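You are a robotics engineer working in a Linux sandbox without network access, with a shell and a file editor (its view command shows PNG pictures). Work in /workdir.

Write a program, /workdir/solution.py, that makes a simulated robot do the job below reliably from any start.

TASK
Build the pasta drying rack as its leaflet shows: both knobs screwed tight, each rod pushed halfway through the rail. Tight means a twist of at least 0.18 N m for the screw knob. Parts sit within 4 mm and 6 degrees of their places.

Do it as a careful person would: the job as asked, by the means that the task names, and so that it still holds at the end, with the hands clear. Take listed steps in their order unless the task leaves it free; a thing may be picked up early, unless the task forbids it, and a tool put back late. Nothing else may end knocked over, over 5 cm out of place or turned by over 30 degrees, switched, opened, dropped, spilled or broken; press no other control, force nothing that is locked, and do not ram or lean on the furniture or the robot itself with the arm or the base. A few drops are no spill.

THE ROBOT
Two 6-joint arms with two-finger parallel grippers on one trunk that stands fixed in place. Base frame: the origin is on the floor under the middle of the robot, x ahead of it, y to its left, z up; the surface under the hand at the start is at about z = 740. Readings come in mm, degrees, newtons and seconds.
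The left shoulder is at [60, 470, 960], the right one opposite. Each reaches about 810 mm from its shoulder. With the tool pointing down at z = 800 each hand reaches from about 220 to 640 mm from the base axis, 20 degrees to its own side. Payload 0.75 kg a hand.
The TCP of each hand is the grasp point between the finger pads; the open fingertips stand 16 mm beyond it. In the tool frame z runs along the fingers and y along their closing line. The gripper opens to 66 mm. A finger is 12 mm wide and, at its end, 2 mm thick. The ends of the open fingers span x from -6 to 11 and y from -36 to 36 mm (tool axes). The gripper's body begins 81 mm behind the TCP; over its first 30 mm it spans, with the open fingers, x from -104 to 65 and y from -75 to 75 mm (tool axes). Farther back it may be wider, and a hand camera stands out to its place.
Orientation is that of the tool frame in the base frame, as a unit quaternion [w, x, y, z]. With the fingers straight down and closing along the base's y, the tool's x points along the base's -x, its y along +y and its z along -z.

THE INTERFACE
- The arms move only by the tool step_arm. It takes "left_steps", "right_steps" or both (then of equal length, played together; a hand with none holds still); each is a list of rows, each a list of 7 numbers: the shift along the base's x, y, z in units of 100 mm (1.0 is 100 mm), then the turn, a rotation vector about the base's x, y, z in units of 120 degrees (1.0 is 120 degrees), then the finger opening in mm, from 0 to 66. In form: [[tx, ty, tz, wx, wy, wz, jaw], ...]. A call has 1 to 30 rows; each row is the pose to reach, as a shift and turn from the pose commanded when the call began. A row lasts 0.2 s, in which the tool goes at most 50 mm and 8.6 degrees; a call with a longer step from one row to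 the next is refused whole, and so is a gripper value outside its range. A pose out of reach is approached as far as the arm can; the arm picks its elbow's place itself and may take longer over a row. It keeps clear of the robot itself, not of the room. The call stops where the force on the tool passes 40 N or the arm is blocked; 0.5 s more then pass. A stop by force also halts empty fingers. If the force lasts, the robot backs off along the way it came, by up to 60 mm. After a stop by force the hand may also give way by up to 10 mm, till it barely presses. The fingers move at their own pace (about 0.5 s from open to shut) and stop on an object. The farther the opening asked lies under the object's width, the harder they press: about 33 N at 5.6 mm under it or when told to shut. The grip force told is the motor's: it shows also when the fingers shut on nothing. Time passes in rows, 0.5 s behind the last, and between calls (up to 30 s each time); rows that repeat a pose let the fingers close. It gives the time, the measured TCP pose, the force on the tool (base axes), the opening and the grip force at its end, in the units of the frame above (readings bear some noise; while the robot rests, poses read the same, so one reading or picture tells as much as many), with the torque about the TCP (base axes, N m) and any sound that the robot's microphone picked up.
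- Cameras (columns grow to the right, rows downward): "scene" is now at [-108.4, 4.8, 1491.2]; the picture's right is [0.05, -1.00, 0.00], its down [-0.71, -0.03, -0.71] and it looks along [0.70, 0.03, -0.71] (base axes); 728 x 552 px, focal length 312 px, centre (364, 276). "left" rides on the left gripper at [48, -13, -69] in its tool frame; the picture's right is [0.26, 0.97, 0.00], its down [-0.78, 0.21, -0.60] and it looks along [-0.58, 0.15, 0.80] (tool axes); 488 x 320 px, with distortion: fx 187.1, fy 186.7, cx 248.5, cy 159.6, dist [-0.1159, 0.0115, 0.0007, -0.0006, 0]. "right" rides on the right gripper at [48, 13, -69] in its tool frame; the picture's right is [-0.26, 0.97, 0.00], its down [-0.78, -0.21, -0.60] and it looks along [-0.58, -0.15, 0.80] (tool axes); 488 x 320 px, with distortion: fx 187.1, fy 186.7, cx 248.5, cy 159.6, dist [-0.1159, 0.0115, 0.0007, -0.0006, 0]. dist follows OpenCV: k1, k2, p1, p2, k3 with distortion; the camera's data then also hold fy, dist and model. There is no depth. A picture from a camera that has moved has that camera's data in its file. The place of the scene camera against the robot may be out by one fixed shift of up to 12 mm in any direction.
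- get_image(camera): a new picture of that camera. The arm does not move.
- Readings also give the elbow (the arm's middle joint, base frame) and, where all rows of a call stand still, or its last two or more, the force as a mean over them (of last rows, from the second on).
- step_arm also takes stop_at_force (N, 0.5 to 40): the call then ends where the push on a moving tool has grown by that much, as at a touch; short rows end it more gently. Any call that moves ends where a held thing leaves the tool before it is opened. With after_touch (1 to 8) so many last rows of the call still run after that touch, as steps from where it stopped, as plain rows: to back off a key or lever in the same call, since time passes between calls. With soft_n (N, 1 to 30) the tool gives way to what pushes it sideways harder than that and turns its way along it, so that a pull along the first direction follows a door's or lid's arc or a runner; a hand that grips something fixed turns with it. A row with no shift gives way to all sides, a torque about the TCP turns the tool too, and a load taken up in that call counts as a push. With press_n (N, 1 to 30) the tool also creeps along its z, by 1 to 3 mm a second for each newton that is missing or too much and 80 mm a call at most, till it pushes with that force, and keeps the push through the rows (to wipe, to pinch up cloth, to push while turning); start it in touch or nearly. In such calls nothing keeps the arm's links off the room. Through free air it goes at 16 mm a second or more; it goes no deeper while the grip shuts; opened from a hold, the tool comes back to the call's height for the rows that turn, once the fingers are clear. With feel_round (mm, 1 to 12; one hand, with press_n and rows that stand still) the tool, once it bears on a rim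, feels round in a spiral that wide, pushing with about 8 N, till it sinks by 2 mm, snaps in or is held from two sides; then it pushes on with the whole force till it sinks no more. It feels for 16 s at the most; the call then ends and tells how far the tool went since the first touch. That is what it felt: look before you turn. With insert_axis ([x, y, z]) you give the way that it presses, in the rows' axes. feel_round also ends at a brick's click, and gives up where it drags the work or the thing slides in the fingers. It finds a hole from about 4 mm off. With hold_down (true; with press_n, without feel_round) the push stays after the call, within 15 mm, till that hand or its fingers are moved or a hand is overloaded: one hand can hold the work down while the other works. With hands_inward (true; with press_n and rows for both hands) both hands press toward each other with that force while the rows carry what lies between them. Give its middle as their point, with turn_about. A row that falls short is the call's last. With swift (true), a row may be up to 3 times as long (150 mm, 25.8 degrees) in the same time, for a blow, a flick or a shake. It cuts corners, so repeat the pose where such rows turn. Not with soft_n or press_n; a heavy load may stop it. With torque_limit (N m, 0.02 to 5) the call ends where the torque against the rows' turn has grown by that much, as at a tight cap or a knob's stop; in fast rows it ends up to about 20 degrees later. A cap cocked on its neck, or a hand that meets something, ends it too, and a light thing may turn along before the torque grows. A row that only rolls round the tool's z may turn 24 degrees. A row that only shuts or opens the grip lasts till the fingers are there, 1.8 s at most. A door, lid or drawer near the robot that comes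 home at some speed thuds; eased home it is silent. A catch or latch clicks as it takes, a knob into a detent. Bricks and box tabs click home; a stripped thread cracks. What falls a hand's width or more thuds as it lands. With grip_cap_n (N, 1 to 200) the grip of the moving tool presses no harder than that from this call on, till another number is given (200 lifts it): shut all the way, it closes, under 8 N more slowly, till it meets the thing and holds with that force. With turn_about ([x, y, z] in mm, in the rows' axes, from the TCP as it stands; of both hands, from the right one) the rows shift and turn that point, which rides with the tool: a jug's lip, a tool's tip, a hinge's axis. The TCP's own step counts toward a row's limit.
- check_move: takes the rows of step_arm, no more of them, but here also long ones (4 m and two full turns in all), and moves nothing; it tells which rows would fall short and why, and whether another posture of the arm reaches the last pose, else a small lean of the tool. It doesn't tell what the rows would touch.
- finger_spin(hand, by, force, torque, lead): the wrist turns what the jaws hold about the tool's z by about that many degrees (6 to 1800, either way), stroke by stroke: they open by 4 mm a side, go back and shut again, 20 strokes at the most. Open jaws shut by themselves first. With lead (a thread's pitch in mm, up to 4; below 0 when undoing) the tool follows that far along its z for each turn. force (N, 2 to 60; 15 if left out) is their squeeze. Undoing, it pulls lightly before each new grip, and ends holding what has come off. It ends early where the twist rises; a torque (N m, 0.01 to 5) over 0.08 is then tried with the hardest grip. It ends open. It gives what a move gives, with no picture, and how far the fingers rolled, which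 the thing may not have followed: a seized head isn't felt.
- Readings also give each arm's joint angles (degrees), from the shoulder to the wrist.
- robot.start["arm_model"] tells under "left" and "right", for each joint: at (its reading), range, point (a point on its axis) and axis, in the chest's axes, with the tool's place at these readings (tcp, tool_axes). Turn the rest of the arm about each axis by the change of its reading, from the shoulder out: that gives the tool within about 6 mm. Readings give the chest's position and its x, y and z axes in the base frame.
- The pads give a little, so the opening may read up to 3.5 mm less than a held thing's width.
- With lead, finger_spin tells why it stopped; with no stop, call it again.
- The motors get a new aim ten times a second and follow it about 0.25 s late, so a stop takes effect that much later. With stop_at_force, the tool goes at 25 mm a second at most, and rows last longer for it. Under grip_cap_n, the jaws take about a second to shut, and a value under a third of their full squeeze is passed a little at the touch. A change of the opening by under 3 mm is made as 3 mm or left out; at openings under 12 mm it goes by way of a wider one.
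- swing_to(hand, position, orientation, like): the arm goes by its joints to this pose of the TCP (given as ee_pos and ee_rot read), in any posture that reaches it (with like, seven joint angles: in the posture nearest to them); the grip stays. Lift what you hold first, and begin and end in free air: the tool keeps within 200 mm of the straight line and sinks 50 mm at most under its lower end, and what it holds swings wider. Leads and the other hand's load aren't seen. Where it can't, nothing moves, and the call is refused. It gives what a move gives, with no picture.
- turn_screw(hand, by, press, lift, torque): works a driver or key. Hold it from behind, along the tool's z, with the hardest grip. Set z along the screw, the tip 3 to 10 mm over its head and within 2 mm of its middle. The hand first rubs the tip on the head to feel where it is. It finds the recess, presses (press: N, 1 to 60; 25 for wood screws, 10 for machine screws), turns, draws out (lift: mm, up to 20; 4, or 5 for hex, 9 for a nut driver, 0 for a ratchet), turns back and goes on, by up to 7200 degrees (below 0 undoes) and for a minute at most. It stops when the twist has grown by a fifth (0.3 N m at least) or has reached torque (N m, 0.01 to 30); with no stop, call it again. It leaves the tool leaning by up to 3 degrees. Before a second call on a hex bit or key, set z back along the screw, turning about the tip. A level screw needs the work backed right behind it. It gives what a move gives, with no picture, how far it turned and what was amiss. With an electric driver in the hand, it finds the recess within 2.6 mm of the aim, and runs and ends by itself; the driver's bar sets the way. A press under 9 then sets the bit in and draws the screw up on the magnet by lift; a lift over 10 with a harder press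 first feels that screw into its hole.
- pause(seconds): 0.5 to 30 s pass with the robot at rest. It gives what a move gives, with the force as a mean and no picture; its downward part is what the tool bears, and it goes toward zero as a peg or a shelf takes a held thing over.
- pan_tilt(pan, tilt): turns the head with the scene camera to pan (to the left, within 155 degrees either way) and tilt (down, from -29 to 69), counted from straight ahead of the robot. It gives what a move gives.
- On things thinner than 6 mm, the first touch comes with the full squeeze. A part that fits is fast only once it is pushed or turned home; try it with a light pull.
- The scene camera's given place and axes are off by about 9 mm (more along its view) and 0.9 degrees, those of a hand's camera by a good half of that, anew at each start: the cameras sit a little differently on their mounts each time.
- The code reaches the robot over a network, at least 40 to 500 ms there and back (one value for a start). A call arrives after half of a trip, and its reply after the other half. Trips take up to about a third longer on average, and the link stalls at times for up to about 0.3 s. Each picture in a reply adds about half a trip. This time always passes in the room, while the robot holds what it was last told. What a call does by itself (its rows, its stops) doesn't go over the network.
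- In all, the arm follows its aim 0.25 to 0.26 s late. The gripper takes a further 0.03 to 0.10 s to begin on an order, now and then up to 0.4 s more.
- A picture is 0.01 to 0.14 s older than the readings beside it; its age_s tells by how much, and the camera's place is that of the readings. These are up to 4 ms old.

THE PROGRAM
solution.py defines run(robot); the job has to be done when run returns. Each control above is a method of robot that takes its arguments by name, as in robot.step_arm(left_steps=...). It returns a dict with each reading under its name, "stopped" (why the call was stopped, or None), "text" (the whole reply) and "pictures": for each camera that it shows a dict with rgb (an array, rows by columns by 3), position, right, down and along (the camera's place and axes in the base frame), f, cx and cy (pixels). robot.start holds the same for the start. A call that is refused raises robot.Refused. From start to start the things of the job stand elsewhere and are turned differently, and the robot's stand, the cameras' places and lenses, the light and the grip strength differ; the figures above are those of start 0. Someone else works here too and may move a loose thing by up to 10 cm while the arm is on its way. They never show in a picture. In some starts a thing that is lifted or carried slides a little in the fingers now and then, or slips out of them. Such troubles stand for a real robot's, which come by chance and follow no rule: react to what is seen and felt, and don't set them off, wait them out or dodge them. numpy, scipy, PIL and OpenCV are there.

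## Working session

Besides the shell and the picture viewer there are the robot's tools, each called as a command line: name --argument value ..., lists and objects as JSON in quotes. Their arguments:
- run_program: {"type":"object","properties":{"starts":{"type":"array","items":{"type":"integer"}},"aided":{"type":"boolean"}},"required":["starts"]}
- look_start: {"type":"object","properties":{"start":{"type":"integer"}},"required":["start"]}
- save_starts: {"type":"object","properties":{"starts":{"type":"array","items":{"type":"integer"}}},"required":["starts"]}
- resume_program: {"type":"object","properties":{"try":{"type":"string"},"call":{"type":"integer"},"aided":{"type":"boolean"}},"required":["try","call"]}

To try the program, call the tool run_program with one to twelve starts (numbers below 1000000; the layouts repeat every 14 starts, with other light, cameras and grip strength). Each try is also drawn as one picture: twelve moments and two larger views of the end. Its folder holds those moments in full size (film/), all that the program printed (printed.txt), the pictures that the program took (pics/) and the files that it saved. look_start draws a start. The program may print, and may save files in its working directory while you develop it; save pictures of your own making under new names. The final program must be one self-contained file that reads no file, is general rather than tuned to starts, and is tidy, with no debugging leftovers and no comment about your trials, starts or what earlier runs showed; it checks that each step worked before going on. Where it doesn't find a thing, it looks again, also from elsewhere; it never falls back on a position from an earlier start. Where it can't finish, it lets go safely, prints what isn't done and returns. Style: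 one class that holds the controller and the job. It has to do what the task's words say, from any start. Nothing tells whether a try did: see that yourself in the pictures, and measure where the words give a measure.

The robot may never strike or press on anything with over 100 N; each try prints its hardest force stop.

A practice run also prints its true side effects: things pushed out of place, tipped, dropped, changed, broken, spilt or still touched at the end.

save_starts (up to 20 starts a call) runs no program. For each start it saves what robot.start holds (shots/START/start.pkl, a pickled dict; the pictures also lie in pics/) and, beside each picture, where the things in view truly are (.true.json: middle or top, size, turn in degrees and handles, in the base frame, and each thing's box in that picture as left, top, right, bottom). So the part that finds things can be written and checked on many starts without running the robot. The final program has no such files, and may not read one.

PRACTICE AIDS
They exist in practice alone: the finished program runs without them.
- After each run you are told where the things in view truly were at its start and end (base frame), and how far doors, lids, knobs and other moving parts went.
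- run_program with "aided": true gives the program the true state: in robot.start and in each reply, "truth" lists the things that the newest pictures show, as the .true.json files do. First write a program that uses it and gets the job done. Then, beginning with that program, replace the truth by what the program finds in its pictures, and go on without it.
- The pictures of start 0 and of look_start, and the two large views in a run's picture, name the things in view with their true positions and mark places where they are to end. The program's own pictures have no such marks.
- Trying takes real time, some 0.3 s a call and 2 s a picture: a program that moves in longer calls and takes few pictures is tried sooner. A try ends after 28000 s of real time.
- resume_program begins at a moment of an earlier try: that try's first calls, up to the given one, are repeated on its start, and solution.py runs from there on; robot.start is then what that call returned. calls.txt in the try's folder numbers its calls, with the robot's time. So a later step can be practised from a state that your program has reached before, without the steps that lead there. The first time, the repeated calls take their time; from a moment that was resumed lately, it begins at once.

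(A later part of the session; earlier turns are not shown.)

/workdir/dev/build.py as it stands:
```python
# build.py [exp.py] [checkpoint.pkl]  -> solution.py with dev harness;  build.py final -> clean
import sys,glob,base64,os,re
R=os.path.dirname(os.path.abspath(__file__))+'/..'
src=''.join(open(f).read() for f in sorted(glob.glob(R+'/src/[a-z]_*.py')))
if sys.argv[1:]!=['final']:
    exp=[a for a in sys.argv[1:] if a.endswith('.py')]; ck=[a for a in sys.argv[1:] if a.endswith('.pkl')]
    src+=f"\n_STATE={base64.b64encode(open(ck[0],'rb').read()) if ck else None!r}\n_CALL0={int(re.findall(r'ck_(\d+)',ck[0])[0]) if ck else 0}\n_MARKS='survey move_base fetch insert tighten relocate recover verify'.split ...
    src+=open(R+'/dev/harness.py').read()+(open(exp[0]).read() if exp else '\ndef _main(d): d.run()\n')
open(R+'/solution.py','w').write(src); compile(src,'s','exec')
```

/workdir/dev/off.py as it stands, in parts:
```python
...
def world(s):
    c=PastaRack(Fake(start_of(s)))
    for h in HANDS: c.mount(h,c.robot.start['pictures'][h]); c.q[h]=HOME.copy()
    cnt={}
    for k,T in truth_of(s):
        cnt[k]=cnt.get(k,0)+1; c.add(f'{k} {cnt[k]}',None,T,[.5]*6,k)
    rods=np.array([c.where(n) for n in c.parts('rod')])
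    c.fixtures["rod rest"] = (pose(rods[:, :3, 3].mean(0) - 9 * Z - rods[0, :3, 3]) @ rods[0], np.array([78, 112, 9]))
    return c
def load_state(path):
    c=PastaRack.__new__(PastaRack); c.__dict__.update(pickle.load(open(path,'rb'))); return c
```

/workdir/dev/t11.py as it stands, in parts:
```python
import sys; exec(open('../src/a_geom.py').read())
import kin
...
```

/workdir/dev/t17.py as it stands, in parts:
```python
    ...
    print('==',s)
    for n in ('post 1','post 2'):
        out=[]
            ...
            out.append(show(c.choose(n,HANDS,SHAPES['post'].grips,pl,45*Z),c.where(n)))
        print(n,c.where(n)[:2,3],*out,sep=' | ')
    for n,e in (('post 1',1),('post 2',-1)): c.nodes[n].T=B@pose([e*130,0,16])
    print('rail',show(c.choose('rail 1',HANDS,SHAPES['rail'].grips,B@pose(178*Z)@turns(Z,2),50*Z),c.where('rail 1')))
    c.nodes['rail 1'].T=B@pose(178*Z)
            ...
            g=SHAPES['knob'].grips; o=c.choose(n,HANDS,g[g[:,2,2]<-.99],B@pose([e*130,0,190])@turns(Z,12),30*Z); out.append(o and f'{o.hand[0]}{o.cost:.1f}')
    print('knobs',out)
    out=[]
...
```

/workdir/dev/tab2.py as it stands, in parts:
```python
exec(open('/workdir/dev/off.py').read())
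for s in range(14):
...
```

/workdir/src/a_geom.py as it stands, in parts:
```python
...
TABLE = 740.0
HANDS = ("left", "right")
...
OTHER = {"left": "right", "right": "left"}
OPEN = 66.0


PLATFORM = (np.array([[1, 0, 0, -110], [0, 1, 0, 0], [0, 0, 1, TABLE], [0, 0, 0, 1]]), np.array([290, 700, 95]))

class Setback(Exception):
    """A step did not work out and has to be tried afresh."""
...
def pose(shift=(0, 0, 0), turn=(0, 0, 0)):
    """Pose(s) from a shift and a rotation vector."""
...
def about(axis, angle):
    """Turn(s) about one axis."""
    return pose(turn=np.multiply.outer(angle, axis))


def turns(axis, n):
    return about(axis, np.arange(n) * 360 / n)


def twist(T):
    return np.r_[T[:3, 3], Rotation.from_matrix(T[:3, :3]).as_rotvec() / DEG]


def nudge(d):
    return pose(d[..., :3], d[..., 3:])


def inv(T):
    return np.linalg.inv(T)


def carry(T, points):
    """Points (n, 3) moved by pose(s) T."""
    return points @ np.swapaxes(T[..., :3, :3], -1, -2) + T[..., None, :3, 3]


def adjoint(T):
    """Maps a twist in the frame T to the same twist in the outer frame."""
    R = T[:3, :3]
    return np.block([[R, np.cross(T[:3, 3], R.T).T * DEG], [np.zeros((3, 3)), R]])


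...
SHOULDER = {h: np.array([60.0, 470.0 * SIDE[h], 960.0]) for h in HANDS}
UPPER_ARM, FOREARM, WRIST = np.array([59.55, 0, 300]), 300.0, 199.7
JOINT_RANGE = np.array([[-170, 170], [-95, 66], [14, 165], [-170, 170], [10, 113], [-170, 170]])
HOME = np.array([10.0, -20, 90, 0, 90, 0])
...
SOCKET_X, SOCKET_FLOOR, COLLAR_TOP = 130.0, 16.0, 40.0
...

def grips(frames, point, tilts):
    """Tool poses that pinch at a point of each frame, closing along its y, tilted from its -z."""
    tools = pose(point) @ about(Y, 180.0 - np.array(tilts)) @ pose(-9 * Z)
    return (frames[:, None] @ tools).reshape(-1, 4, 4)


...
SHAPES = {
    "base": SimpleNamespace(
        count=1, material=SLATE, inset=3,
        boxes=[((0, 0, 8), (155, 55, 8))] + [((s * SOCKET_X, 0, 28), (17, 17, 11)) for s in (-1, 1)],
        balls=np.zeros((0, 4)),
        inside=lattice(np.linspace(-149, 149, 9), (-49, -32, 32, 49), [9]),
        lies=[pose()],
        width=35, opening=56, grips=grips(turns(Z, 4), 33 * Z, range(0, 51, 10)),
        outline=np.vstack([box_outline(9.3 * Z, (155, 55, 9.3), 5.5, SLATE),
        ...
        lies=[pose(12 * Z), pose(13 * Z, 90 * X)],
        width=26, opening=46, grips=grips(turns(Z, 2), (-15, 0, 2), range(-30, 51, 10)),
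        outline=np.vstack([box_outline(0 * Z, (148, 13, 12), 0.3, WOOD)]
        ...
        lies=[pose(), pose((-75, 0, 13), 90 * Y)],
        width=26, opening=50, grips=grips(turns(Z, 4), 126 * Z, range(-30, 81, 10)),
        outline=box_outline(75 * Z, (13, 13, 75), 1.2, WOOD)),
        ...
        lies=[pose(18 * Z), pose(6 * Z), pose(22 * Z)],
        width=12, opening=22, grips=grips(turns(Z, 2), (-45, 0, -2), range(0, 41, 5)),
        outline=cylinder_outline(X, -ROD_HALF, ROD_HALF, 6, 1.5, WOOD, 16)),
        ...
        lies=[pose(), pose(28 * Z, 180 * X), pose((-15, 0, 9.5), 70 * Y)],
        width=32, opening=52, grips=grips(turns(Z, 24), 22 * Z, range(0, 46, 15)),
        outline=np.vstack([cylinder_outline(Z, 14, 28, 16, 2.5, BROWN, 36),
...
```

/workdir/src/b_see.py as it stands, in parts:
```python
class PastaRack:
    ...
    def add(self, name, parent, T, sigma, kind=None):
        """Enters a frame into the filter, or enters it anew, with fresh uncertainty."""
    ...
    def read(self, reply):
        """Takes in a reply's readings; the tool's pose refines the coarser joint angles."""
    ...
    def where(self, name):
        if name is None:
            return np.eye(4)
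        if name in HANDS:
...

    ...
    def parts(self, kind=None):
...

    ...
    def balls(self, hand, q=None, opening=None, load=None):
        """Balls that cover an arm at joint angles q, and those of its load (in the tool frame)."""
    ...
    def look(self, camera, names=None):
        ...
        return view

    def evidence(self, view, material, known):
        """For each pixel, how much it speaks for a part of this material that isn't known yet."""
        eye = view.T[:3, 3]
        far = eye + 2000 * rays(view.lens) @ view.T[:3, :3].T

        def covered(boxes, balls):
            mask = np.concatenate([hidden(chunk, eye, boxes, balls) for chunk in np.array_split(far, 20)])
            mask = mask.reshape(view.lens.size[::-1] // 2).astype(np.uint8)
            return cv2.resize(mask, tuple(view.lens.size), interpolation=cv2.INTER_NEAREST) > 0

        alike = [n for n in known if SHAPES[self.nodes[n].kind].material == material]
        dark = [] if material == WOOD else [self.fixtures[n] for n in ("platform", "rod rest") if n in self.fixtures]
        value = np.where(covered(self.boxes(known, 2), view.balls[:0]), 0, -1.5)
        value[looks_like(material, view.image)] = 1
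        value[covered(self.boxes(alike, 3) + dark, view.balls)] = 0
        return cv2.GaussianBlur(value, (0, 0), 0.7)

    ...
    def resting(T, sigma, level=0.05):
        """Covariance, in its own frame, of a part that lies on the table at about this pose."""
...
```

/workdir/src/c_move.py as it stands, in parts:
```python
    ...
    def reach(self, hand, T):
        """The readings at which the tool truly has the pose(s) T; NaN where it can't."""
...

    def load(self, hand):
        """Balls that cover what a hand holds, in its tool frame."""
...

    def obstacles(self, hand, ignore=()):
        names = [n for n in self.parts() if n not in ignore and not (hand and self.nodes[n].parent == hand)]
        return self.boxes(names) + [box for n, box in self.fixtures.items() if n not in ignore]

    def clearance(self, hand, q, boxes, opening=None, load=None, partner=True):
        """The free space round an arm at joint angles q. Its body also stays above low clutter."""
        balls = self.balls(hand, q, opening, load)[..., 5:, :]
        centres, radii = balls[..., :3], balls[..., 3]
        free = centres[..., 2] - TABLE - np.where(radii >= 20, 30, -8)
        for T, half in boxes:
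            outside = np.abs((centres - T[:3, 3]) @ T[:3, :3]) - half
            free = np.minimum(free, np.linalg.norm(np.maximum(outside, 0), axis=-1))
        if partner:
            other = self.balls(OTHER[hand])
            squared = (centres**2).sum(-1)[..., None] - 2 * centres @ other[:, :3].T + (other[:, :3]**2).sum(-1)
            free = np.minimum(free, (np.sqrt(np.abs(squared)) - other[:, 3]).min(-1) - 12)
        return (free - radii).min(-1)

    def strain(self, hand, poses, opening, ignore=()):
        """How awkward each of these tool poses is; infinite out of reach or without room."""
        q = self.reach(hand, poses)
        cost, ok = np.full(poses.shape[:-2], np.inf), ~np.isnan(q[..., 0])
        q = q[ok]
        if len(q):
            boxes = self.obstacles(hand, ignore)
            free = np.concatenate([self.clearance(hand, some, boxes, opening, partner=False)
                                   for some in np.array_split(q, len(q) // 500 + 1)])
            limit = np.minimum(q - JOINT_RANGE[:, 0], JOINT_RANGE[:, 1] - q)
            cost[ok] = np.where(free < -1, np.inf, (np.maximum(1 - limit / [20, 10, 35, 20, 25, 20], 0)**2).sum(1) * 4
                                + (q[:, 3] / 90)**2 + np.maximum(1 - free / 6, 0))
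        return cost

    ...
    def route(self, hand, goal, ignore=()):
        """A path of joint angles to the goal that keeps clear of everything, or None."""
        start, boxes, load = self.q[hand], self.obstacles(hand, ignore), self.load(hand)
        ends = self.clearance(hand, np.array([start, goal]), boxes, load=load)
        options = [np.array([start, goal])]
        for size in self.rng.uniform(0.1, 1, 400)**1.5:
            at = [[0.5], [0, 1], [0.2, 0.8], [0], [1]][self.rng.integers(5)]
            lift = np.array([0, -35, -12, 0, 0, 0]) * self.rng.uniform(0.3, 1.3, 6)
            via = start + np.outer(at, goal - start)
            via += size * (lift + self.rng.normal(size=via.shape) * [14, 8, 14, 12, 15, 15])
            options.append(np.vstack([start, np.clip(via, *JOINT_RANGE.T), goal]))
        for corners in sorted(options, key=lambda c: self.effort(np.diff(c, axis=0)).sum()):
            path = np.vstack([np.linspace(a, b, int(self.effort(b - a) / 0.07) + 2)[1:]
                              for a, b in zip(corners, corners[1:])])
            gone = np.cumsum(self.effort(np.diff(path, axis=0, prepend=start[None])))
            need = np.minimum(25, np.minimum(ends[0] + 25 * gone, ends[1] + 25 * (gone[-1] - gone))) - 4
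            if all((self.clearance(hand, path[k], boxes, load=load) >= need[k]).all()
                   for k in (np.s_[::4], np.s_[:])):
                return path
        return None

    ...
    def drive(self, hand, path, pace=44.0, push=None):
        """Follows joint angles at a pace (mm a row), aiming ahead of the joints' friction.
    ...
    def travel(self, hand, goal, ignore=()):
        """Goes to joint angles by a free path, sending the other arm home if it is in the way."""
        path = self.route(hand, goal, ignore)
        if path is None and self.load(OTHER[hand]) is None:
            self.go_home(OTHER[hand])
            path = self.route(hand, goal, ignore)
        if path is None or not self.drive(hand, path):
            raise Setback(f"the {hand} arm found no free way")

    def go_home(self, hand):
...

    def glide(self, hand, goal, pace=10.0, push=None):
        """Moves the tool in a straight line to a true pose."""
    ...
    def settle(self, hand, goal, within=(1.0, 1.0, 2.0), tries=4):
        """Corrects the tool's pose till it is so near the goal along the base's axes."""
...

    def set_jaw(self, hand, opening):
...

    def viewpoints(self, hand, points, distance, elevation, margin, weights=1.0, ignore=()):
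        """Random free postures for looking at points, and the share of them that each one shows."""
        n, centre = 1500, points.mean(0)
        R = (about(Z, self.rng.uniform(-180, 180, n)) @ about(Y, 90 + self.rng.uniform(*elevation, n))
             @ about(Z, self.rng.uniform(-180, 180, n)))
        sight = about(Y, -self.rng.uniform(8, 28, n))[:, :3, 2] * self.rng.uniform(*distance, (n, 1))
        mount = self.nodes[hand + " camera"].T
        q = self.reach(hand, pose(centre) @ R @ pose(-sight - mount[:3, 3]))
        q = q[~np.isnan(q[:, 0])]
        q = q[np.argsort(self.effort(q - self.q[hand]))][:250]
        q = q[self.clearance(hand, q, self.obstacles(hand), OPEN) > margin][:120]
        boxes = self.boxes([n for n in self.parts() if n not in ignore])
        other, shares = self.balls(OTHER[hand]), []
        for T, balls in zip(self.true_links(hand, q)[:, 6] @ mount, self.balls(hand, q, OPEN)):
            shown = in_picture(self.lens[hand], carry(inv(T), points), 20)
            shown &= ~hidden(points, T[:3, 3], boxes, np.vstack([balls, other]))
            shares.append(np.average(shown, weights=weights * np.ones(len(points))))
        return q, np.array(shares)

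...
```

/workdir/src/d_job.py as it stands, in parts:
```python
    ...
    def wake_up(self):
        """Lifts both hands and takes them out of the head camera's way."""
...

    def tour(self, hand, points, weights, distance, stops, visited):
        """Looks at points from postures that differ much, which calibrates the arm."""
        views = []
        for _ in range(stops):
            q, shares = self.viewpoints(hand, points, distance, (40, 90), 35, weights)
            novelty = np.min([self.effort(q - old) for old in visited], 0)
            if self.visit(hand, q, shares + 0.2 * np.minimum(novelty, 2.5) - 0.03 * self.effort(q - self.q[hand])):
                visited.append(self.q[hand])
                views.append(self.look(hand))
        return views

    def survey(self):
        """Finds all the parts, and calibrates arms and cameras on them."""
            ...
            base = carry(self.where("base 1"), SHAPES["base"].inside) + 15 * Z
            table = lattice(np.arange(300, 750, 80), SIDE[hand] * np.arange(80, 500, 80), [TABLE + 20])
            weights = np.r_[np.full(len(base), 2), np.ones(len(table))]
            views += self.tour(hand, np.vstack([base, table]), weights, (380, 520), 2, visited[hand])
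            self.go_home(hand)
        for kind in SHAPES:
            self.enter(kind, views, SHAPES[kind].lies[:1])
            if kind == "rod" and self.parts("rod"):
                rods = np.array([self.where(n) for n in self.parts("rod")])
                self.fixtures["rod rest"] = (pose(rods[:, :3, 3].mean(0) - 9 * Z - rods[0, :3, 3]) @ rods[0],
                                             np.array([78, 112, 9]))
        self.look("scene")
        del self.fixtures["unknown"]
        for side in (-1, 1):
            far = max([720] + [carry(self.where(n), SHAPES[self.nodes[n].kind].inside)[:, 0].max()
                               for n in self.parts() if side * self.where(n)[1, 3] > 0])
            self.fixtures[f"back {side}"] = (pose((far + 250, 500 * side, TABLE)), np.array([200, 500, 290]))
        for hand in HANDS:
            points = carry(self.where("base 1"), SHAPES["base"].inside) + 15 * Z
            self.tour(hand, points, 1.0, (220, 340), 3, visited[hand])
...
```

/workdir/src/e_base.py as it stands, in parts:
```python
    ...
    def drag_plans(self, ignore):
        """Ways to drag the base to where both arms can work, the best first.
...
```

```bash
cd /workdir && python3 - <<'E'
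import pickle
s=pickle.load(open('shots/0/start.pkl','rb'))
for j in s['arm_model']['right']['joints'] if 'joints' in s['arm_model']['right'] else [s['arm_model']['right']]: print(j)
E
python3 - <<'E'
p='/workdir/src/d_job.py'; s=open(p).read()
s=s.replace('''                rods = np.array([self.where(n) for n in self.parts("rod")])
                self.fixtures["rod rest"] = (pose(rods[:, :3, 3].mean(0) - 9 * Z - rods[0, :3, 3]) @ rods[0],
                                             np.array([78, 112, 9]))
''','''                self.place_rest()
''')
s=s.replace('''    def tour(self''','''    def place_rest(self):
        """Enters the bars of the rest that the rods lie on."""
        rods = np.array([self.where(n) for n in self.parts("rod")])
        yaw = np.angle(((rods[:, 0, 0] + 1j * rods[:, 1, 0])**2).sum(), deg=True) / 2
        T = pose([*rods[:, :2, 3].mean(0), TABLE], yaw * Z)
        for s in (-1, 1):
            self.fixtures[f"rest, comb {s}"] = (T @ pose((70 * s, 0, 9)), np.array([7, 110, 9]))
            self.fixtures[f"rest, side {s}"] = (T @ pose((0, 108 * s, 4)), np.array([76, 3, 4]))

    def tour(self''')
open(p,'w').write(s)
p='/workdir/src/b_see.py'; s=open(p).read()
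s=s.replace('''[self.fixtures[n] for n in ("platform", "rod rest") if n in self.fixtures]''','''[box for n, box in self.fixtures.items() if n.startswith(("platform", "rest"))]''')
open(p,'w').write(s)
p='/workdir/dev/off.py'; s=open(p).read()
i=s.index("    rods=np.array([c.where(n)"); j=s.index("    return c\ndef load_state")
s=s[:i]+"    c.place_rest()\n"+s[j:]
open(p,'w').write(s)
p='/workdir/dev/t17.py'; s=open(p).read()
s=s.replace("for n in ('post 1','post 2'):","for n in sorted(('post 1','post 2'),key=lambda n:c.where(n)[0,3]):").replace("*out,sep=' | ')","*out,sep=' | '); c.nodes[n].T=pose([0,0,0])")
s=s.replace("print('rail'","0 and print('rail'").replace("print('knobs'","0 and print('knobs'")
open(p,'w').write(s)
E
cd dev && time python3 t17.py
```

```text
{'at': [-25.66, 5.79, 0.0, 105.94, -0.13, 70.42, -25.62], 'range': [[-175.0, 175.0], [-104.0, 70.0], [0.0, 0.0], [2.0, 178.0], [-175.0, 175.0], [-105.0, 126.0], [-175.0, 175.0]], 'point': [[60.0, -470.0, -48.0], [60.0, -470.0, 0.0], [60.0, -470.0, 0.0], [140.7, -508.8, 292.5], [308.2, -589.2, 218.4], [391.9, -629.4, 181.4], [388.2, -628.0, 76.7]], 'axis': [[0.0, 0.0, 1.0], [0.433, 0.9014, 0.0], [0.0, 0.0, 0.0], [0.433, 0.9014, 0.0], [0.8373, -0.4023, -0.3702], [0.4323, 0.9017, -0.0022], [-0.0348, 0.0143, -0.9993]], 'slides': [False, False, False, False, False, False, False], 'tcp': [385.0, -626.6, -18.2], 'tool_axes': [[-0.9994, 0.0005, 0.034], [0.001, 0.9999, 0.0142], [-0.034, 0.0143, -0.9993]]}
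== 0
post 1 | [ 473. -149.] | r c1.2 tilt40 q[ 53.  36.  82. -45.  64. 104.] | r c0.0 tilt0 q[  38.   39.   67.   -0.   74. -112.]
post 2 | [626. -43.] | r c1.1 tilt40 q[ 41.  57.  41. -18.  44.  28.] | r c1.1 tilt40 q[ 41.  57.  41. -18.  44.  28.]
rods ['0.9/t0/r-10', '0.9/t0/r-25', '1.1/t5/r-25', '1.1/t0/r-20', '1.0/t0/r-25', '1.1/t0/r-20', '1.4/t0/r-25']
== 1
post 2 | [ 541. -119.] | r c1.2 tilt40 q[ 24.  44.  68.  44.  59. -87.] | r c0.1 tilt10 q[  38.   50.   47.   -6.   75. -142.]
post 1 | [703. -42.] | NONE | NONE
rods ['1.3/t0/r-10', '1.1/t0/r-25', '1.2/t0/r-20', '1.1/t0/r-25', '1.1/t0/r-20', '1.0/t0/r-25', '1.4/t0/r-20']
== 2
post 1 | [ 579. -178.] | r c1.2 tilt40 q[ 17.  48.  59.  42.  68. -91.] | r c0.0 tilt10 q[31. 49. 48. -5. 74. 29.]
post 2 | [ 698. -142.] | r c1.9 tilt50 q[ 35.  59.  43. -42.  42.  58.] | r c2.2 tilt50 q[ 35.  59.  43. -42.  42.  58.]
rods ['1.0/t0/r-10', '0.9/t0/r-25', '1.1/t5/r-25', '1.1/t0/r-20', '1.1/t0/r-25', '1.3/t0/r-20', '1.8/t0/r-25']
== 3
post 1 | [ 575. -182.] | r c1.2 tilt40 q[ 17.  43.  69.  44.  59. -88.] | r c0.0 tilt10 q[  31.   48.   50.   -6.   74. -142.]
post 2 | [ 673. -115.] | r c2.7 tilt50 q[ 21.  61.  39.  45.  50. -66.] | r c3.0 tilt50 q[ 21.  61.  39.  45.  50. -66.]
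rods ['1.1/t10/r-20', '1.0/t0/r-25', '1.1/t5/r-25', '1.0/t5/r-25', '1.1/t5/r-25', '1.1/t0/r-20', '1.3/t0/r-25']
== 4
post 1 | [ 554. -115.] | r c1.9 tilt40 q[ 31.  35.  85.  31.  26. -45.] | r c0.1 tilt20 q[ 34.  43.  61.   7.  57. -21.]
post 2 | [723. -77.] | NONE | NONE
rods ['1.0/t0/r-10', '0.9/t0/r-25', '1.0/t5/r-25', '1.1/t0/r-20', '1.0/t0/r-25', '1.1/t0/r-20', '1.4/t0/r-25']
== 5
post 1 | [ 641. -197.] | r c1.0 tilt40 q[ 31.  42.  71. -33.  35.  51.] | r c0.5 tilt30 q[ 29.  46.  59. -18.  49.  36.]
post 2 | [ 711. -238.] | r c0.8 tilt40 q[ 22.  51.  54. -15.  37.  23.] | r c0.8 tilt40 q[ 22.  51.  54. -15.  37.  23.]
rods ['1.0/t0/r-10', '0.9/t0/r-25', '1.0/t0/r-20', '1.0/t5/r-25', '1.1/t5/r-25', '1.1/t0/r-20', '1.4/t0/r-25']
== 6
post 1 | [559. -82.] | r c1.0 tilt40 q[ 32.  40.  75.  34.  34. -52.] | r c0.1 tilt20 q[ 35.  51.  47.  10.  64. -29.]
post 2 | [ 729. -121.] | NONE | NONE
rods ['1.0/t0/r-10', '0.9/t0/r-25', '1.0/t5/r-25', '1.0/t5/r-25', '1.1/t5/r-25', '1.1/t0/r-20', '1.3/t0/r-25']
== 7
post 1 | [483. -61.] | l c0.9 tilt30 q[ 55.  57.  38. -15.  58.  30.] | r c0.0 tilt10 q[ 43.  46.  54.   3.  70. -18.]
post 2 | [713.  98.] | NONE | NONE
rods ['1.0/t0/r-10', '0.9/t0/r-25', '1.0/t0/r-20', '1.0/t0/r-25', '1.1/t0/r-20', '1.0/t0/r-25', '1.4/t0/r-20']
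== 8
post 1 | [ 527. -194.] | r c1.2 tilt40 q[ 45.  38.  79. -45.  62.  99.] | r c0.0 tilt0 q[  31.   43.   59.   -0.   78. -116.]
post 2 | [ 662. -240.] | r c1.1 tilt40 q[ 13.  46.  63.  38.  47. -65.] | r c0.5 tilt30 q[ 15.  50.  51.  23.  58. -51.]
rods ['1.0/t0/r-10', '0.9/t0/r-25', '1.0/t0/r-20', '1.0/t0/r-25', '1.1/t5/r-25', '1.1/t0/r-20', '1.3/t0/r-25']
== 9
post 1 | [642. -37.] | NONE | NONE
post 2 | [701. -69.] | NONE | NONE
rods ['1.0/t0/r-10', '0.9/t0/r-25', '1.0/t5/r-25', '1.0/t5/r-25', '1.1/t5/r-25', '1.1/t0/r-20', '1.4/t0/r-25']
== 10
post 1 | [ 449. -108.] | r c1.2 tilt40 q[ 57.  37.  81. -45.  63. 102.] | r c0.0 tilt0 q[  43.   41.   64.   -0.   76. -114.]
post 2 | [ 710. -131.] | r c6.0 tilt60 q[ 19.  61.  44.  61.  37. -75.] | r c3.9 tilt60 q[ 19.  61.  44.  61.  37. -75.]
rods ['1.0/t0/r-10', '0.9/t0/r-25', '1.0/t0/r-20', '1.0/t0/r-25', '1.1/t0/r-20', '1.1/t0/r-25', '1.5/t0/r-20']
== 11
post 1 | [ 547. -131.] | r c1.2 tilt40 q[ 23.  45.  66.  43.  62. -89.] | r c0.0 tilt10 q[  37.   49.   49.   -6.   74. -145.]
post 2 | [ 653. -128.] | r c0.8 tilt40 q[30. 48. 59. -3. 33.  4.] | r c0.6 tilt30 q[30. 56. 40. -1. 54.  3.]
rods ['1.0/t0/r-10', '0.9/t0/r-25', '1.0/t5/r-25', '1.1/t5/r-25', '1.1/t5/r-25', '1.1/t0/r-20', '1.4/t0/r-25']
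== 12
post 1 | [ 489. -200.] | r c1.3 tilt40 q[  17.   33.   89.   46.   61. -105.] | r c0.0 tilt0 q[32. 35. 73.  0. 71. 24.]
post 2 | [ 655. -230.] | r c1.1 tilt40 q[ 14.  45.  66.  38.  44. -63.] | r c0.5 tilt30 q[ 16.  49.  54.  23.  55. -48.]
rods ['0.9/t0/r-10', '0.9/t0/r-25', '1.1/t0/r-20', '1.0/t0/r-25', '1.1/t0/r-20', '1.1/t0/r-25', '1.4/t0/r-20']
== 13
post 1 | [ 511. -246.] | r c1.2 tilt40 q[ 42.  37.  80. -42.  73. 111.] | r c0.0 tilt0 q[ 26.  35.  74.  -0.  71. -11.]
post 2 | [ 744. -167.] | NONE | NONE
rods ['1.0/t0/r-10', '0.9/t0/r-25', '1.0/t5/r-25', '1.0/t5/r-25', '1.1/t5/r-25', '1.1/t5/r-25', '1.4/t0/r-20']
real	0m4.303s
user	0m4.457s
sys	0m0.048s
```

```bash
cd /workdir && python3 - <<'E'
p='src/a_geom.py'; s=open(p).read()
s=s.replace('''def grips(frames, point, tilts):
    """Tool poses that pinch at a point of each frame, closing along its y, tilted from its -z."""
    tools = pose(point) @ about(Y, 180.0 - np.array(tilts)) @ pose(-9 * Z)
    return (frames[:, None] @ tools).reshape(-1, 4, 4)
''','''def hold(width, opening, frames, point, tilts):
    """Tool poses that pinch at a point of each frame, closing along its y, tilted from its -z."""
    tools = pose(point) @ about(Y, 180.0 - np.array(tilts)) @ pose(-PAD)
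    return SimpleNamespace(width=width, opening=opening, grips=(frames[:, None] @ tools).reshape(-1, 4, 4))
''')
s=s.replace("OPEN = 66.0\n\n\n","OPEN, PAD = 66.0, 9 * Z\n")
s=s.replace("width=35, opening=56, grips=grips(turns(Z, 4), 33 * Z, range(0, 51, 10)),","holds=[hold(35, 56, turns(Z, 4), 33 * Z, range(0, 51, 10))],")
s=s.replace("width=26, opening=46, grips=grips(turns(Z, 2), (-15, 0, 2), range(-30, 51, 10)),","holds=[hold(26, 46, turns(Z, 2), (-15, 0, 2), range(-30, 51, 10))],")
s=s.replace("width=26, opening=50, grips=grips(turns(Z, 4), 126 * Z, range(-30, 81, 10)),","holds=[hold(26, 50, turns(Z, 4), 126 * Z, range(-30, 61, 10)),\n               hold(6, 36, turns(Z, 36), 170 * Z, range(30, 76, 5))],")
s=s.replace("width=12, opening=22, grips=grips(turns(Z, 2), (-45, 0, -2), range(0, 41, 5)),","holds=[hold(12, 22, turns(Z, 2), (-45, 0, -2), range(15, 36, 5))],")
s=s.replace("width=32, opening=52, grips=grips(turns(Z, 24), 22 * Z, range(0, 46, 15)),","holds=[hold(32, 52, turns(Z, 24), 22 * Z, [0]), hold(32, 52, turns(Z, 24), 22 * Z, range(0, 46, 15))],")
s=s.replace("JOINT_RANGE = np.array([[-170, 170], [-95, 66], [14, 165], [-170, 170], [10, 113], [-170, 170]])","JOINT_RANGE = np.array([[-170, 170], [-95, 67], [18, 165], [-170, 170], [10, 113], [-170, 170]])")
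open(p,'w').write(s)

p='src/c_move.py'; s=open(p).read()
s=s.replace('''    def clearance(self, hand, q, boxes, opening=None, load=None, partner=True):
        """The free space round an arm at joint angles q. Its body also stays above low clutter."""''','''    def clearance(self, hand, q, boxes, other=None, opening=None, load=None):
        """The free space round an arm at joint angles q. Its body also stays above low clutter."""''')
s=s.replace('''        if partner:
            other = self.balls(OTHER[hand])
''','''        if other is not None:
''')
s=s.replace("self.clearance(hand, some, boxes, opening, partner=False)","self.clearance(hand, some, boxes, None, opening)")
s=s.replace('''        start, boxes, load = self.q[hand], self.obstacles(hand, ignore), self.load(hand)
        ends = self.clearance(hand, np.array([start, goal]), boxes, load=load)
''','''        start = self.q[hand]
        scene = (self.obstacles(hand, ignore), self.arm(OTHER[hand]), self.jaw[hand] or None, self.load(hand))
        ends = self.clearance(hand, np.array([start, goal]), *scene)
''')
s=s.replace("self.clearance(hand, path[k], boxes, load=load)","self.clearance(hand, path[k], *scene)")
s=s.replace('''    def obstacles(self''','''    def arm(self, hand, q=None):
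        return self.balls(hand, q, load=self.load(hand)).reshape(-1, 4)

    def obstacles(self''')
s=s.replace('''        path = self.route(hand, goal, ignore)
        if path is None and self.load(OTHER[hand]) is None:
            self.go_home(OTHER[hand])
            path = self.route(hand, goal, ignore)
''','''        if np.isnan(goal[0]):
            raise Setback(f"the {hand} arm does not reach")
        crowded = self.clearance(hand, goal, [], self.arm(OTHER[hand]) + [0, 0, 0, 50]) < self.clearance(hand, goal, []).clip(None, 0)
        path = None if crowded else self.route(hand, goal, ignore)
        if path is None:
            self.go_home(OTHER[hand])
            path = self.route(hand, goal, ignore)
''')
s=s.replace('''def viewpoints(self, hand, points, distance, elevation, margin, weights=1.0, ignore=()):''','''def viewpoints(self, hand, points, distance, elevation, margin, weights=1.0, ignore=(), claimed=None):''')
s=s.replace('''        q = q[self.clearance(hand, q, self.obstacles(hand), OPEN) > margin][:120]
''','''        q = q[self.clearance(hand, q, self.obstacles(hand), self.arm(OTHER[hand], claimed), OPEN) > margin][:120]
''')
open(p,'w').write(s)
E
cat > src/f_hand.py <<'E'

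    # ------------------------------------------------------------ handling parts

    def choose(self, name, hands, hold, places, stand_off, place_costs=0.0):
        """The best hand, grip and place for taking a part to one of these places, or None."""
        options, tools = [], self.where(name) @ hold.grips
        for hand in hands:
            pick = 1 + tools[:, 2, 2] + sum(self.strain(hand, tools @ pose(-back * Z), hold.opening) for back in (0, 40))
            good = [k for k in np.argsort(pick)[:30] if pick[k] < np.inf]
            ends = places[:, None] @ hold.grips[good]
            total = pick[good] + np.reshape(place_costs, (-1, 1))
            total = total + sum(self.strain(hand, T, hold.opening, [name]) for T in (ends, pose(stand_off) @ ends))
            if np.isfinite(total).any():
                place, k = np.unravel_index(total.argmin(), total.shape)
                options.append(SimpleNamespace(cost=total.min(), name=name, hand=hand, hold=hold,
                                               grip=hold.grips[good[k]], place=place))
        return min(options, key=lambda option: option.cost, default=None)

    def loosen(self, name, covariance):
        slot = self.nodes[name].slot
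        self.P[slot, slot] += covariance

    def landmarks(self, name):
        """The parts that fix the camera's pose, and last the one that is looked for."""
        return [n for n in self.parts() if n != name and self.nodes[n].kind in ("base", "rail", "post")
                and self.nodes[n].parent not in HANDS] + [name]

    def sight(self, hand, name, slack):
        """Looks at a loose part, which may have been shifted by about so much."""
        self.loosen(name, self.resting(self.where(name), slack))
        fit = self.look(hand, self.landmarks(name)).fits[name]
        return fit.seen

    def take(self, plan):
        """Closes the hand on a part, after two looks at it from near by."""
        name, hand = plan.name, plan.hand

        def goal(back):
            return self.where(name) @ plan.grip @ pose(-back * Z)

        self.jaw[hand] = OPEN
        hovers = np.array([goal(back) for back in (80, 60, 40)])
        self.travel(hand, self.reach(hand, hovers[(self.strain(hand, hovers, OPEN) + [0, 1, 2]).argmin()]))
        if not self.sight(hand, name, 3):
            raise Setback(f"the {name} is not where it was")
        self.jaw[hand] = plan.hold.opening
        self.glide(hand, goal(32), 20)
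        self.sight(hand, name, 0.3)
        self.glide(hand, goal(16))
        self.settle(hand, goal(16), (1.2, 1.2, 4))
        if not self.glide(hand, goal(0), 6):
            raise Setback(f"the hand met something on its way to the {name}")
        self.settle(hand, goal(0), (1.5, 1.5, 2))
        self.set_jaw(hand, 0)
        if abs(self.opening[hand] - plan.hold.width + 1) > 4:
            self.let_go(hand, plan.hold.opening)
            raise Setback(f"the hand missed the {name}")
        return plan.grip @ nudge(twist(inv(goal(0)) @ self.where(hand)) * [1, 0, 1, 0, 1, 0])

    def fetch(self, plan):
        """Takes a part and lifts it."""
        grip = self.take(plan)
        self.add(plan.name, plan.hand, inv(grip), np.zeros(6), self.nodes[plan.name].kind)
        self.glide(plan.hand, pose(15 * Z) @ self.where(plan.hand), 6)
        self.glide(plan.hand, pose(35 * Z) @ self.where(plan.hand), 15)
        self.check_grip(plan.name)

    def check_grip(self, name, slack=2.5):
        """Sees how a part now sits in the hand."""
        node = self.nodes[name]
        A = adjoint(inv(node.T) @ pose(PAD))
        self.loosen(name, A @ np.diag(np.square(np.array([1, 0.3, 1, 0.6, 1.5, 0.6]) * slack)) @ A.T)
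        if self.opening[node.parent] < 2.5 or not self.look(node.parent, self.landmarks(name)).fits[name].seen:
            raise Setback(f"the {name} has slipped")

    def let_go(self, hand, opening, back=45):
        self.set_jaw(hand, opening)
        self.glide(hand, self.where(hand) @ pose(-20 * Z), 7)
        self.glide(hand, self.where(hand) @ pose((20 - back) * Z), 15)

    def set_down(self, plan, place):
        """Stands the held part on the table."""
        name, hand = plan.name, plan.hand

        def goal(height):
            return pose(height * Z) @ place @ inv(self.nodes[name].T)

        self.travel(hand, self.reach(hand, goal(45)))
        self.check_grip(name)
        self.glide(hand, goal(10))
        self.glide(hand, goal(-1.5), 4, push=-1.0 * Z)
        T = pose([*self.where(name)[:2, 3] - place[:2, 3], 0]) @ place
        self.add(name, None, T, self.resting(T, 2), self.nodes[name].kind)
        self.let_go(hand, plan.hold.opening, 60)
        if not self.sight(hand, name, 1):
            raise Setback(f"the {name} does not stand where it was put")

    def relocate(self, name, wish):
        """Moves a part to a free spot of the table; wish gives a cost for each place."""
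        shape, room = SHAPES[self.nodes[name].kind], self.room([name])
        spots = self.rng.uniform([240, -300, TABLE], [620, 350, TABLE], (1500, 3))
        places = pose(spots, self.rng.uniform(-180, 180, (1500, 1)) * Z) @ shape.lies[0]
        free = room(carry(places, shape.inside) @ [1, 1j, 0]).min(1)
        places, free = places[free > 35][:250], free[free > 35][:250]
        costs = wish(places) + np.maximum(1 - free / 90, 0) * 2 + np.linalg.norm(places[:, :3, 3] - self.where(name)[:3, 3], axis=1) / 600
        best = np.argsort(costs)[:60]
        plan = self.choose(name, HANDS, shape.holds[-1], places[best], 45 * Z, costs[best])
        if plan is None:
            raise Setback(f"the {name} can't be moved")
        self.fetch(plan)
        self.set_down(plan, places[best[plan.place]])

    def within_reach(self, hands, places):
        """A cost for places, by how far they lie from the nearest of these hands' best ground."""
        return np.min([((np.linalg.norm(places[:, :2, 3] - SHOULDER[h][:2], axis=1) - 430) / 90)**2 for h in hands], 0)

    def drag(self, end, centres, directions):
        """Drags the base through these poses by one socket; tells whether a hand can do that."""
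        hold, options = SHAPES["base"].holds[0], []
        track = pose(np.c_[centres.real, centres.imag, np.full(len(centres), TABLE)], np.outer(np.angle(directions, deg=True), Z))
        grips = pose(end * SOCKET_X * X) @ hold.grips
        for hand in HANDS:
            tools = self.where("base 1") @ grips
            cost = 1 + tools[:, 2, 2] + sum(self.strain(hand, tools @ pose(-back * Z), hold.opening) for back in (0, 40))
            cost = cost + 2 * self.strain(hand, track[:, None] @ grips, hold.opening, ["base 1"]).max(0)
            cost[np.abs(np.diff(self.reach(hand, track[:, None] @ grips), axis=0)).max((0, 2), initial=0) > 40] = np.inf
            options.append(SimpleNamespace(cost=cost.min(), name="base 1", hand=hand, hold=hold, grip=grips[cost.argmin()]))
        plan = min(options, key=lambda option: option.cost)
        if plan.cost == np.inf:
            return False
        hand, grip = plan.hand, self.take(plan)
        way = np.concatenate([[self.where(hand)], track @ grip])
        path = self.reach(hand, way[1:])
        self.drive(hand, path[~np.isnan(path[:, 0])], 12, push=0 * Z)
        d = twist(self.where(hand) @ inv(grip))
        T = pose([d[0], d[1], TABLE], d[5] * Z)
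        self.add("base 1", None, T, self.resting(T, 5), "base")
        self.let_go(hand, hold.opening, 70)
        self.look("scene", self.landmarks("base 1"))
        if not self.sight(hand, "base 1", 1):
            raise Setback("the base is not where it was dragged to")
        return True

    def move_base(self):
        """Drags the base to where both arms can work on it; knobs in its way are moved first."""
        knobs = self.parts("knob")
        for _ in range(12):
            plans, bold = self.drag_plans(["base 1"]), self.drag_plans(["base 1"] + knobs)
            if bold[0][0] + 3 < plans[0][0]:
                swept = np.concatenate([(z[:, None] + u[:, None] * np.linspace(-110, 110, 6)).ravel() for _, z, u in bold[0][1]])

                def distance(places):
                    return np.abs(places[:, 0, 3, None] + 1j * places[:, 1, 3, None] - swept).min(1)

                name = min(knobs, key=lambda n: distance(self.where(n)[None])[0])
                self.relocate(name, lambda places: self.within_reach(HANDS, places) + np.maximum(120 - distance(places), 0))
                continue
            for _, strokes in plans[:40]:
                if not strokes:
                    return
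                if self.drag(*strokes[0]):
                    break
E
cat > dev/e1.py <<'E'
def _main(d):
    d.wake_up(); d.survey(); d.move_base()
E
sed -i "s/_MARKS='survey move_base fetch insert tighten relocate recover verify'/_MARKS='survey move_base drag fetch insert tighten relocate recover verify'/" dev/build.py
python3 dev/build.py dev/e1.py && cat > dev/t18.py <<'E'
from off import *
for s in range(14):
    c=world(s); c.nodes['base 1'].T=pose([360,25,740],80*Z)
    n=max(c.parts('post'),key=lambda n:c.where(n)[0,3]); 
    for m in c.parts('post'):
        if m!=n: c.nodes[m].T=pose([0,0,0])
    o=c.choose(n,HANDS,SHAPES['post'].holds[1],pose([[520,-100,740],[520,100,740]])@about(Z,c.where(n)[0,0]),45*Z)
    t=c.where(n)@o.grip
    print(s,c.where(n)[:2,3],f'{o.hand[0]} c{o.cost:.1f} tilt{np.degrees(np.arccos(-t[2,2])):.0f} q{c.reach(o.hand,t).round()}')
E
cd dev; python3 t18.py
```

```text
0 [626. -43.] r c0.9 tilt45 q[39. 50. 50. -9. 36. 13.]
1 [703. -42.] r c17.7 tilt75 q[ 41.  67.  35. -80.  31.  87.]
2 [ 698. -142.] r c1.2 tilt45 q[ 29.  52.  45. -12.  39.  16.]
3 [ 673. -115.] r c2.1 tilt55 q[ 40.  55.  45. -51.  47.  69.]
4 [723. -77.] r c8.0 tilt75 q[ 38.  65.  38. -82.  29.  90.]
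5 [ 711. -238.] r c0.6 tilt40 q[20. 47. 52. -2. 41.  3.]
6 [ 729. -121.] r c4.7 tilt70 q[ 36.  61.  42. -74.  33.  84.]
7 [713.  98.] l c3.6 tilt65 q[ 22.  60.  42.  61.  32. -71.]
8 [ 662. -240.] r c0.9 tilt35 q[ 29.  49.  47. -30.  64.  61.]
9 [701. -69.] r c3.5 tilt55 q[ 35.  61.  34. -23.  34.  29.]
10 [ 710. -131.] r c7.3 tilt60 q[ 37.  60.  38. -55.  44.  69.]
11 [ 653. -128.] r c0.6 tilt35 q[30. 49. 46. -2. 49.  3.]
12 [ 655. -230.] r c1.0 tilt40 q[ 32.  48.  51. -38.  62.  69.]
13 [ 744. -167.] r c7.1 tilt70 q[ 34.  65.  34. -71.  43.  83.]
```

run_program --starts '[0,3,5,13]'

```text
start 0: the program ran to its end; ended at 104 s after 61 calls; force stops 0; side effects: none; picture: runs/009_start0/film.png
truly, at the start (base frame, mm): slate base middle [381.0, 98.0, 760.0], turned 124.0 degrees; square post middle [473.0, -149.0, 832.0], turned -120.0 degrees; square post middle [626.0, -43.0, 832.0], turned -69.0 degrees; drilled rail middle [549.0, -213.0, 752.0], turned -179.0 degrees; drying rod middle [476.0, 519.0, 758.0], turned -80.0 degrees; drying rod middle [481.0, 489.0, 758.0], turned -80.0 degrees; drying rod middle [487.0, 460.0, 758.0], turned -80.0 degrees; drying rod middle [492.0, 430.0, 758.0], turned -80.0 degrees; drying rod middle [497.0, 401.0, 758.0], turned -80.0 degrees; drying rod middle [502.0, 371.0, 758.0], turned -80.0 degrees; drying rod middle [508.0, 342.0, 758.0], turned -80.0 degrees; screw knob middle [580.0, -296.0, 754.0], turned -12.0 degrees; screw knob middle [588.0, 80.0, 754.0], turned 60.0 degrees; icing nozzle middle [457.0, -525.0, 760.0], turned -90.0 degrees; cookie press caddy middle [500.0, -720.0, 754.0], turned -90.0 degrees; icing nozzle middle [445.0, -470.0, 760.0], turned -90.0 degrees
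truly, at the end (base frame, mm): slate base middle [354.0, 19.0, 760.0], turned 82.0 degrees; square post middle [473.0, -149.0, 832.0], turned -120.0 degrees; square post middle [626.0, -43.0, 832.0], turned -69.0 degrees; drilled rail middle [549.0, -213.0, 752.0], turned -179.0 degrees; drying rod middle [476.0, 519.0, 758.0], turned -80.0 degrees; drying rod middle [481.0, 489.0, 758.0], turned -80.0 degrees; drying rod middle [487.0, 460.0, 758.0], turned -80.0 degrees; drying rod middle [492.0, 430.0, 758.0], turned -80.0 degrees; drying rod middle [497.0, 401.0, 758.0], turned -80.0 degrees; drying rod middle [502.0, 371.0, 758.0], turned -80.0 degrees; drying rod middle [508.0, 342.0, 758.0], turned -80.0 degrees; screw knob middle [588.0, 80.0, 754.0], turned 60.0 degrees; icing nozzle middle [445.0, -360.0, 760.0], turned -90.0 degrees; rod rest middle [492.0, 432.0, 749.0], turned -80.0 degrees; icing nozzle middle [457.0, -415.0, 760.0], turned -90.0 degrees; icing nozzle middle [445.0, -470.0, 760.0], turned -90.0 degrees
real 128 cpu 18

start 3: the program ran to its end; ended at 116 s after 65 calls; force stops 0; side effects: none; picture: runs/009_start3/film.png
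truly, at the start (base frame, mm): slate base middle [562.0, 112.0, 760.0], turned -3.0 degrees; square post middle [575.0, -182.0, 832.0], turned -95.0 degrees; square post middle [673.0, -115.0, 832.0], turned -114.0 degrees; drilled rail middle [666.0, -366.0, 752.0], turned -29.0 degrees; drying rod middle [520.0, 418.0, 758.0], turned -54.0 degrees; drying rod middle [538.0, 394.0, 758.0], turned -54.0 degrees; drying rod middle [556.0, 370.0, 758.0], turned -54.0 degrees; drying rod middle [574.0, 346.0, 758.0], turned -54.0 degrees; drying rod middle [591.0, 322.0, 758.0], turned -54.0 degrees; drying rod middle [609.0, 298.0, 758.0], turned -54.0 degrees; drying rod middle [627.0, 274.0, 758.0], turned -54.0 degrees; screw knob middle [440.0, -116.0, 754.0], turned -142.0 degrees; screw knob middle [386.0, -11.0, 754.0], turned 37.0 degrees; rod rest middle [573.0, 347.0, 749.0], turned -54.0 degrees
truly, at the end (base frame, mm): slate base middle [493.0, 96.0, 760.0], turned -5.0 degrees; square post middle [575.0, -182.0, 832.0], turned -95.0 degrees; square post middle [673.0, -115.0, 832.0], turned -114.0 degrees; drilled rail middle [666.0, -366.0, 752.0], turned -29.0 degrees; drying rod middle [520.0, 418.0, 758.0], turned -54.0 degrees; drying rod middle [538.0, 394.0, 758.0], turned -54.0 degrees; drying rod middle [556.0, 370.0, 758.0], turned -54.0 degrees; drying rod middle [574.0, 346.0, 758.0], turned -54.0 degrees; drying rod middle [591.0, 322.0, 758.0], turned -54.0 degrees; drying rod middle [609.0, 298.0, 758.0], turned -54.0 degrees; drying rod middle [627.0, 274.0, 758.0], turned -54.0 degrees; screw knob middle [440.0, -116.0, 754.0], turned -142.0 degrees; screw knob middle [402.0, -234.0, 754.0], turned -17.0 degrees; rod rest middle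 [573.0, 347.0, 749.0], turned -54.0 degrees; icing nozzle middle [495.0, -460.0, 760.0], turned -90.0 degrees; icing nozzle middle [507.0, -515.0, 760.0], turned -90.0 degrees
       ~^^^^^^^^^^
  File "solution.py", line 1179, in move_base
    if self.drag(*strokes[0]):
       ~~~~~~~~~^^^^^^^^^^^^^
  File "solution.py", line 1237, in g
    s.mark(name+' '+' '.join(x for x in a if isinstance(x,str))); return f(s,*a,**k)
                                                                         ~^^^^^^^^^^
  File "solution.py", line 1149, in drag
    hand, grip = plan.hand, self.take(plan)
                            ~~~~~~~~~^^^^^^
  File "solution.py", line 1075, in take
    raise Setback(f"the hand missed the {name}")
<run_path>.Setback: the hand missed the base 1

real 140 cpu 18

start 5: the program ran to its end; ended at 167 s after 95 calls; force stops 0; side effects: none; picture: runs/009_start5/film.png
truly, at the start (base frame, mm): slate base middle [554.0, -66.0, 760.0], turned -16.0 degrees; square post middle [641.0, -197.0, 832.0], turned -88.0 degrees; square post middle [711.0, -238.0, 832.0], turned -82.0 degrees; drilled rail middle [585.0, -329.0, 752.0], turned -174.0 degrees; drying rod middle [469.0, 290.0, 758.0], turned -72.0 degrees; drying rod middle [478.0, 261.0, 758.0], turned -72.0 degrees; drying rod middle [488.0, 233.0, 758.0], turned -72.0 degrees; drying rod middle [497.0, 204.0, 758.0], turned -72.0 degrees; drying rod middle [507.0, 176.0, 758.0], turned -72.0 degrees; drying rod middle [516.0, 147.0, 758.0], turned -72.0 degrees; drying rod middle [526.0, 119.0, 758.0], turned -72.0 degrees; screw knob middle [484.0, -210.0, 754.0], turned -160.0 degrees; screw knob middle [588.0, -233.0, 754.0], turned -52.0 degrees; rod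 rest middle [497.0, 206.0, 749.0], turned -72.0 degrees; icing nozzle middle [495.0, -460.0, 760.0], turned -90.0 degrees; icing nozzle middle [507.0, -515.0, 760.0], turned -90.0 degrees
truly, at the end (base frame, mm): slate base middle [329.0, -5.0, 760.0], turned -84.0 degrees; square post middle [641.0, -197.0, 832.0], turned -88.0 degrees; square post middle [711.0, -238.0, 832.0], turned -82.0 degrees; drilled rail middle [585.0, -329.0, 752.0], turned -174.0 degrees; drying rod middle [469.0, 290.0, 758.0], turned -72.0 degrees; drying rod middle [478.0, 261.0, 758.0], turned -72.0 degrees; drying rod middle [488.0, 233.0, 758.0], turned -72.0 degrees; drying rod middle [497.0, 204.0, 758.0], turned -72.0 degrees; drying rod middle [507.0, 176.0, 758.0], turned -72.0 degrees; drying rod middle [516.0, 147.0, 758.0], turned -72.0 degrees; drying rod middle [526.0, 119.0, 758.0], turned -72.0 degrees; screw knob middle [484.0, -210.0, 754.0], turned -160.0 degrees; screw knob middle [588.0, -233.0, 754.0], turned -52.0 degrees; rod rest middle [497.0, 206.0, 749.0], turned -72.0 degrees; icing nozzle middle [495.0, -460.0, 760.0], turned -90.0 degrees; icing nozzle middle [507.0, -515.0, 760.0], turned -90.0 degrees
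real 206 cpu 27

start 13: the program ran to its end; ended at 102 s after 45 calls; force stops 0; side effects: pasta knob0 is still touched; picture: runs/009_start13/film.png
truly, at the start (base frame, mm): slate base middle [598.0, 16.0, 760.0], turned -90.0 degrees; square post middle [511.0, -246.0, 832.0], turned -53.0 degrees; square post middle [744.0, -167.0, 832.0], turned -119.0 degrees; drilled rail middle [718.0, -315.0, 752.0], turned -2.0 degrees; drying rod middle [525.0, 429.0, 758.0], turned -92.0 degrees; drying rod middle [524.0, 399.0, 758.0], turned -92.0 degrees; drying rod middle [523.0, 369.0, 758.0], turned -92.0 degrees; drying rod middle [522.0, 339.0, 758.0], turned -92.0 degrees; drying rod middle [521.0, 309.0, 758.0], turned -92.0 degrees; drying rod middle [520.0, 279.0, 758.0], turned -92.0 degrees; drying rod middle [519.0, 249.0, 758.0], turned -92.0 degrees; screw knob middle [426.0, 47.0, 754.0], turned 58.0 degrees; screw knob middle [313.0, -178.0, 754.0], turned -102.0 degrees; icing nozzle middle [495.0, -460.0, 760.0], turned -90.0 degrees; rod rest middle [522.0, 341.0, 749.0], turned -92.0 degrees
truly, at the end (base frame, mm): slate base middle [598.0, 16.0, 760.0], turned -90.0 degrees; square post middle [511.0, -246.0, 832.0], turned -53.0 degrees; square post middle [744.0, -167.0, 832.0], turned -119.0 degrees; drilled rail middle [718.0, -315.0, 752.0], turned -2.0 degrees; drying rod middle [525.0, 429.0, 758.0], turned -92.0 degrees; drying rod middle [524.0, 399.0, 758.0], turned -92.0 degrees; drying rod middle [523.0, 369.0, 758.0], turned -92.0 degrees; drying rod middle [522.0, 339.0, 758.0], turned -92.0 degrees; drying rod middle [521.0, 309.0, 758.0], turned -92.0 degrees; drying rod middle [520.0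, 279.0, 758.0], turned -92.0 degrees; drying rod middle [519.0, 249.0, 758.0], turned -92.0 degrees; screw knob middle [252.0, 132.0, 801.0], turned -81.0 degrees; screw knob middle [313.0, -178.0, 754.0], turned -102.0 degrees; rod rest middle [522.0, 341.0, 749.0], turned -92.0 degrees; icing nozzle middle [495.0, -460.0, 760.0], turned -90.0 degrees
^^^^^^^^^^^^^^
  File "solution.py", line 1237, in g
    s.mark(name+' '+' '.join(x for x in a if isinstance(x,str))); return f(s,*a,**k)
                                                                         ~^^^^^^^^^^
  File "solution.py", line 1129, in relocate
    self.set_down(plan, places[best[plan.place]])
    ~~~~~~~~~~~~~^^^^^^^^^^^^^^^^^^^^^^^^^^^^^^^^
  File "solution.py", line 1107, in set_down
    self.check_grip(name)
    ~~~~~~~~~~~~~~~^^^^^^
  File "solution.py", line 1092, in check_grip
    raise Setback(f"the {name} has slipped")
<run_path>.Setback: the knob 1 has slipped

real 118 cpu 18
```

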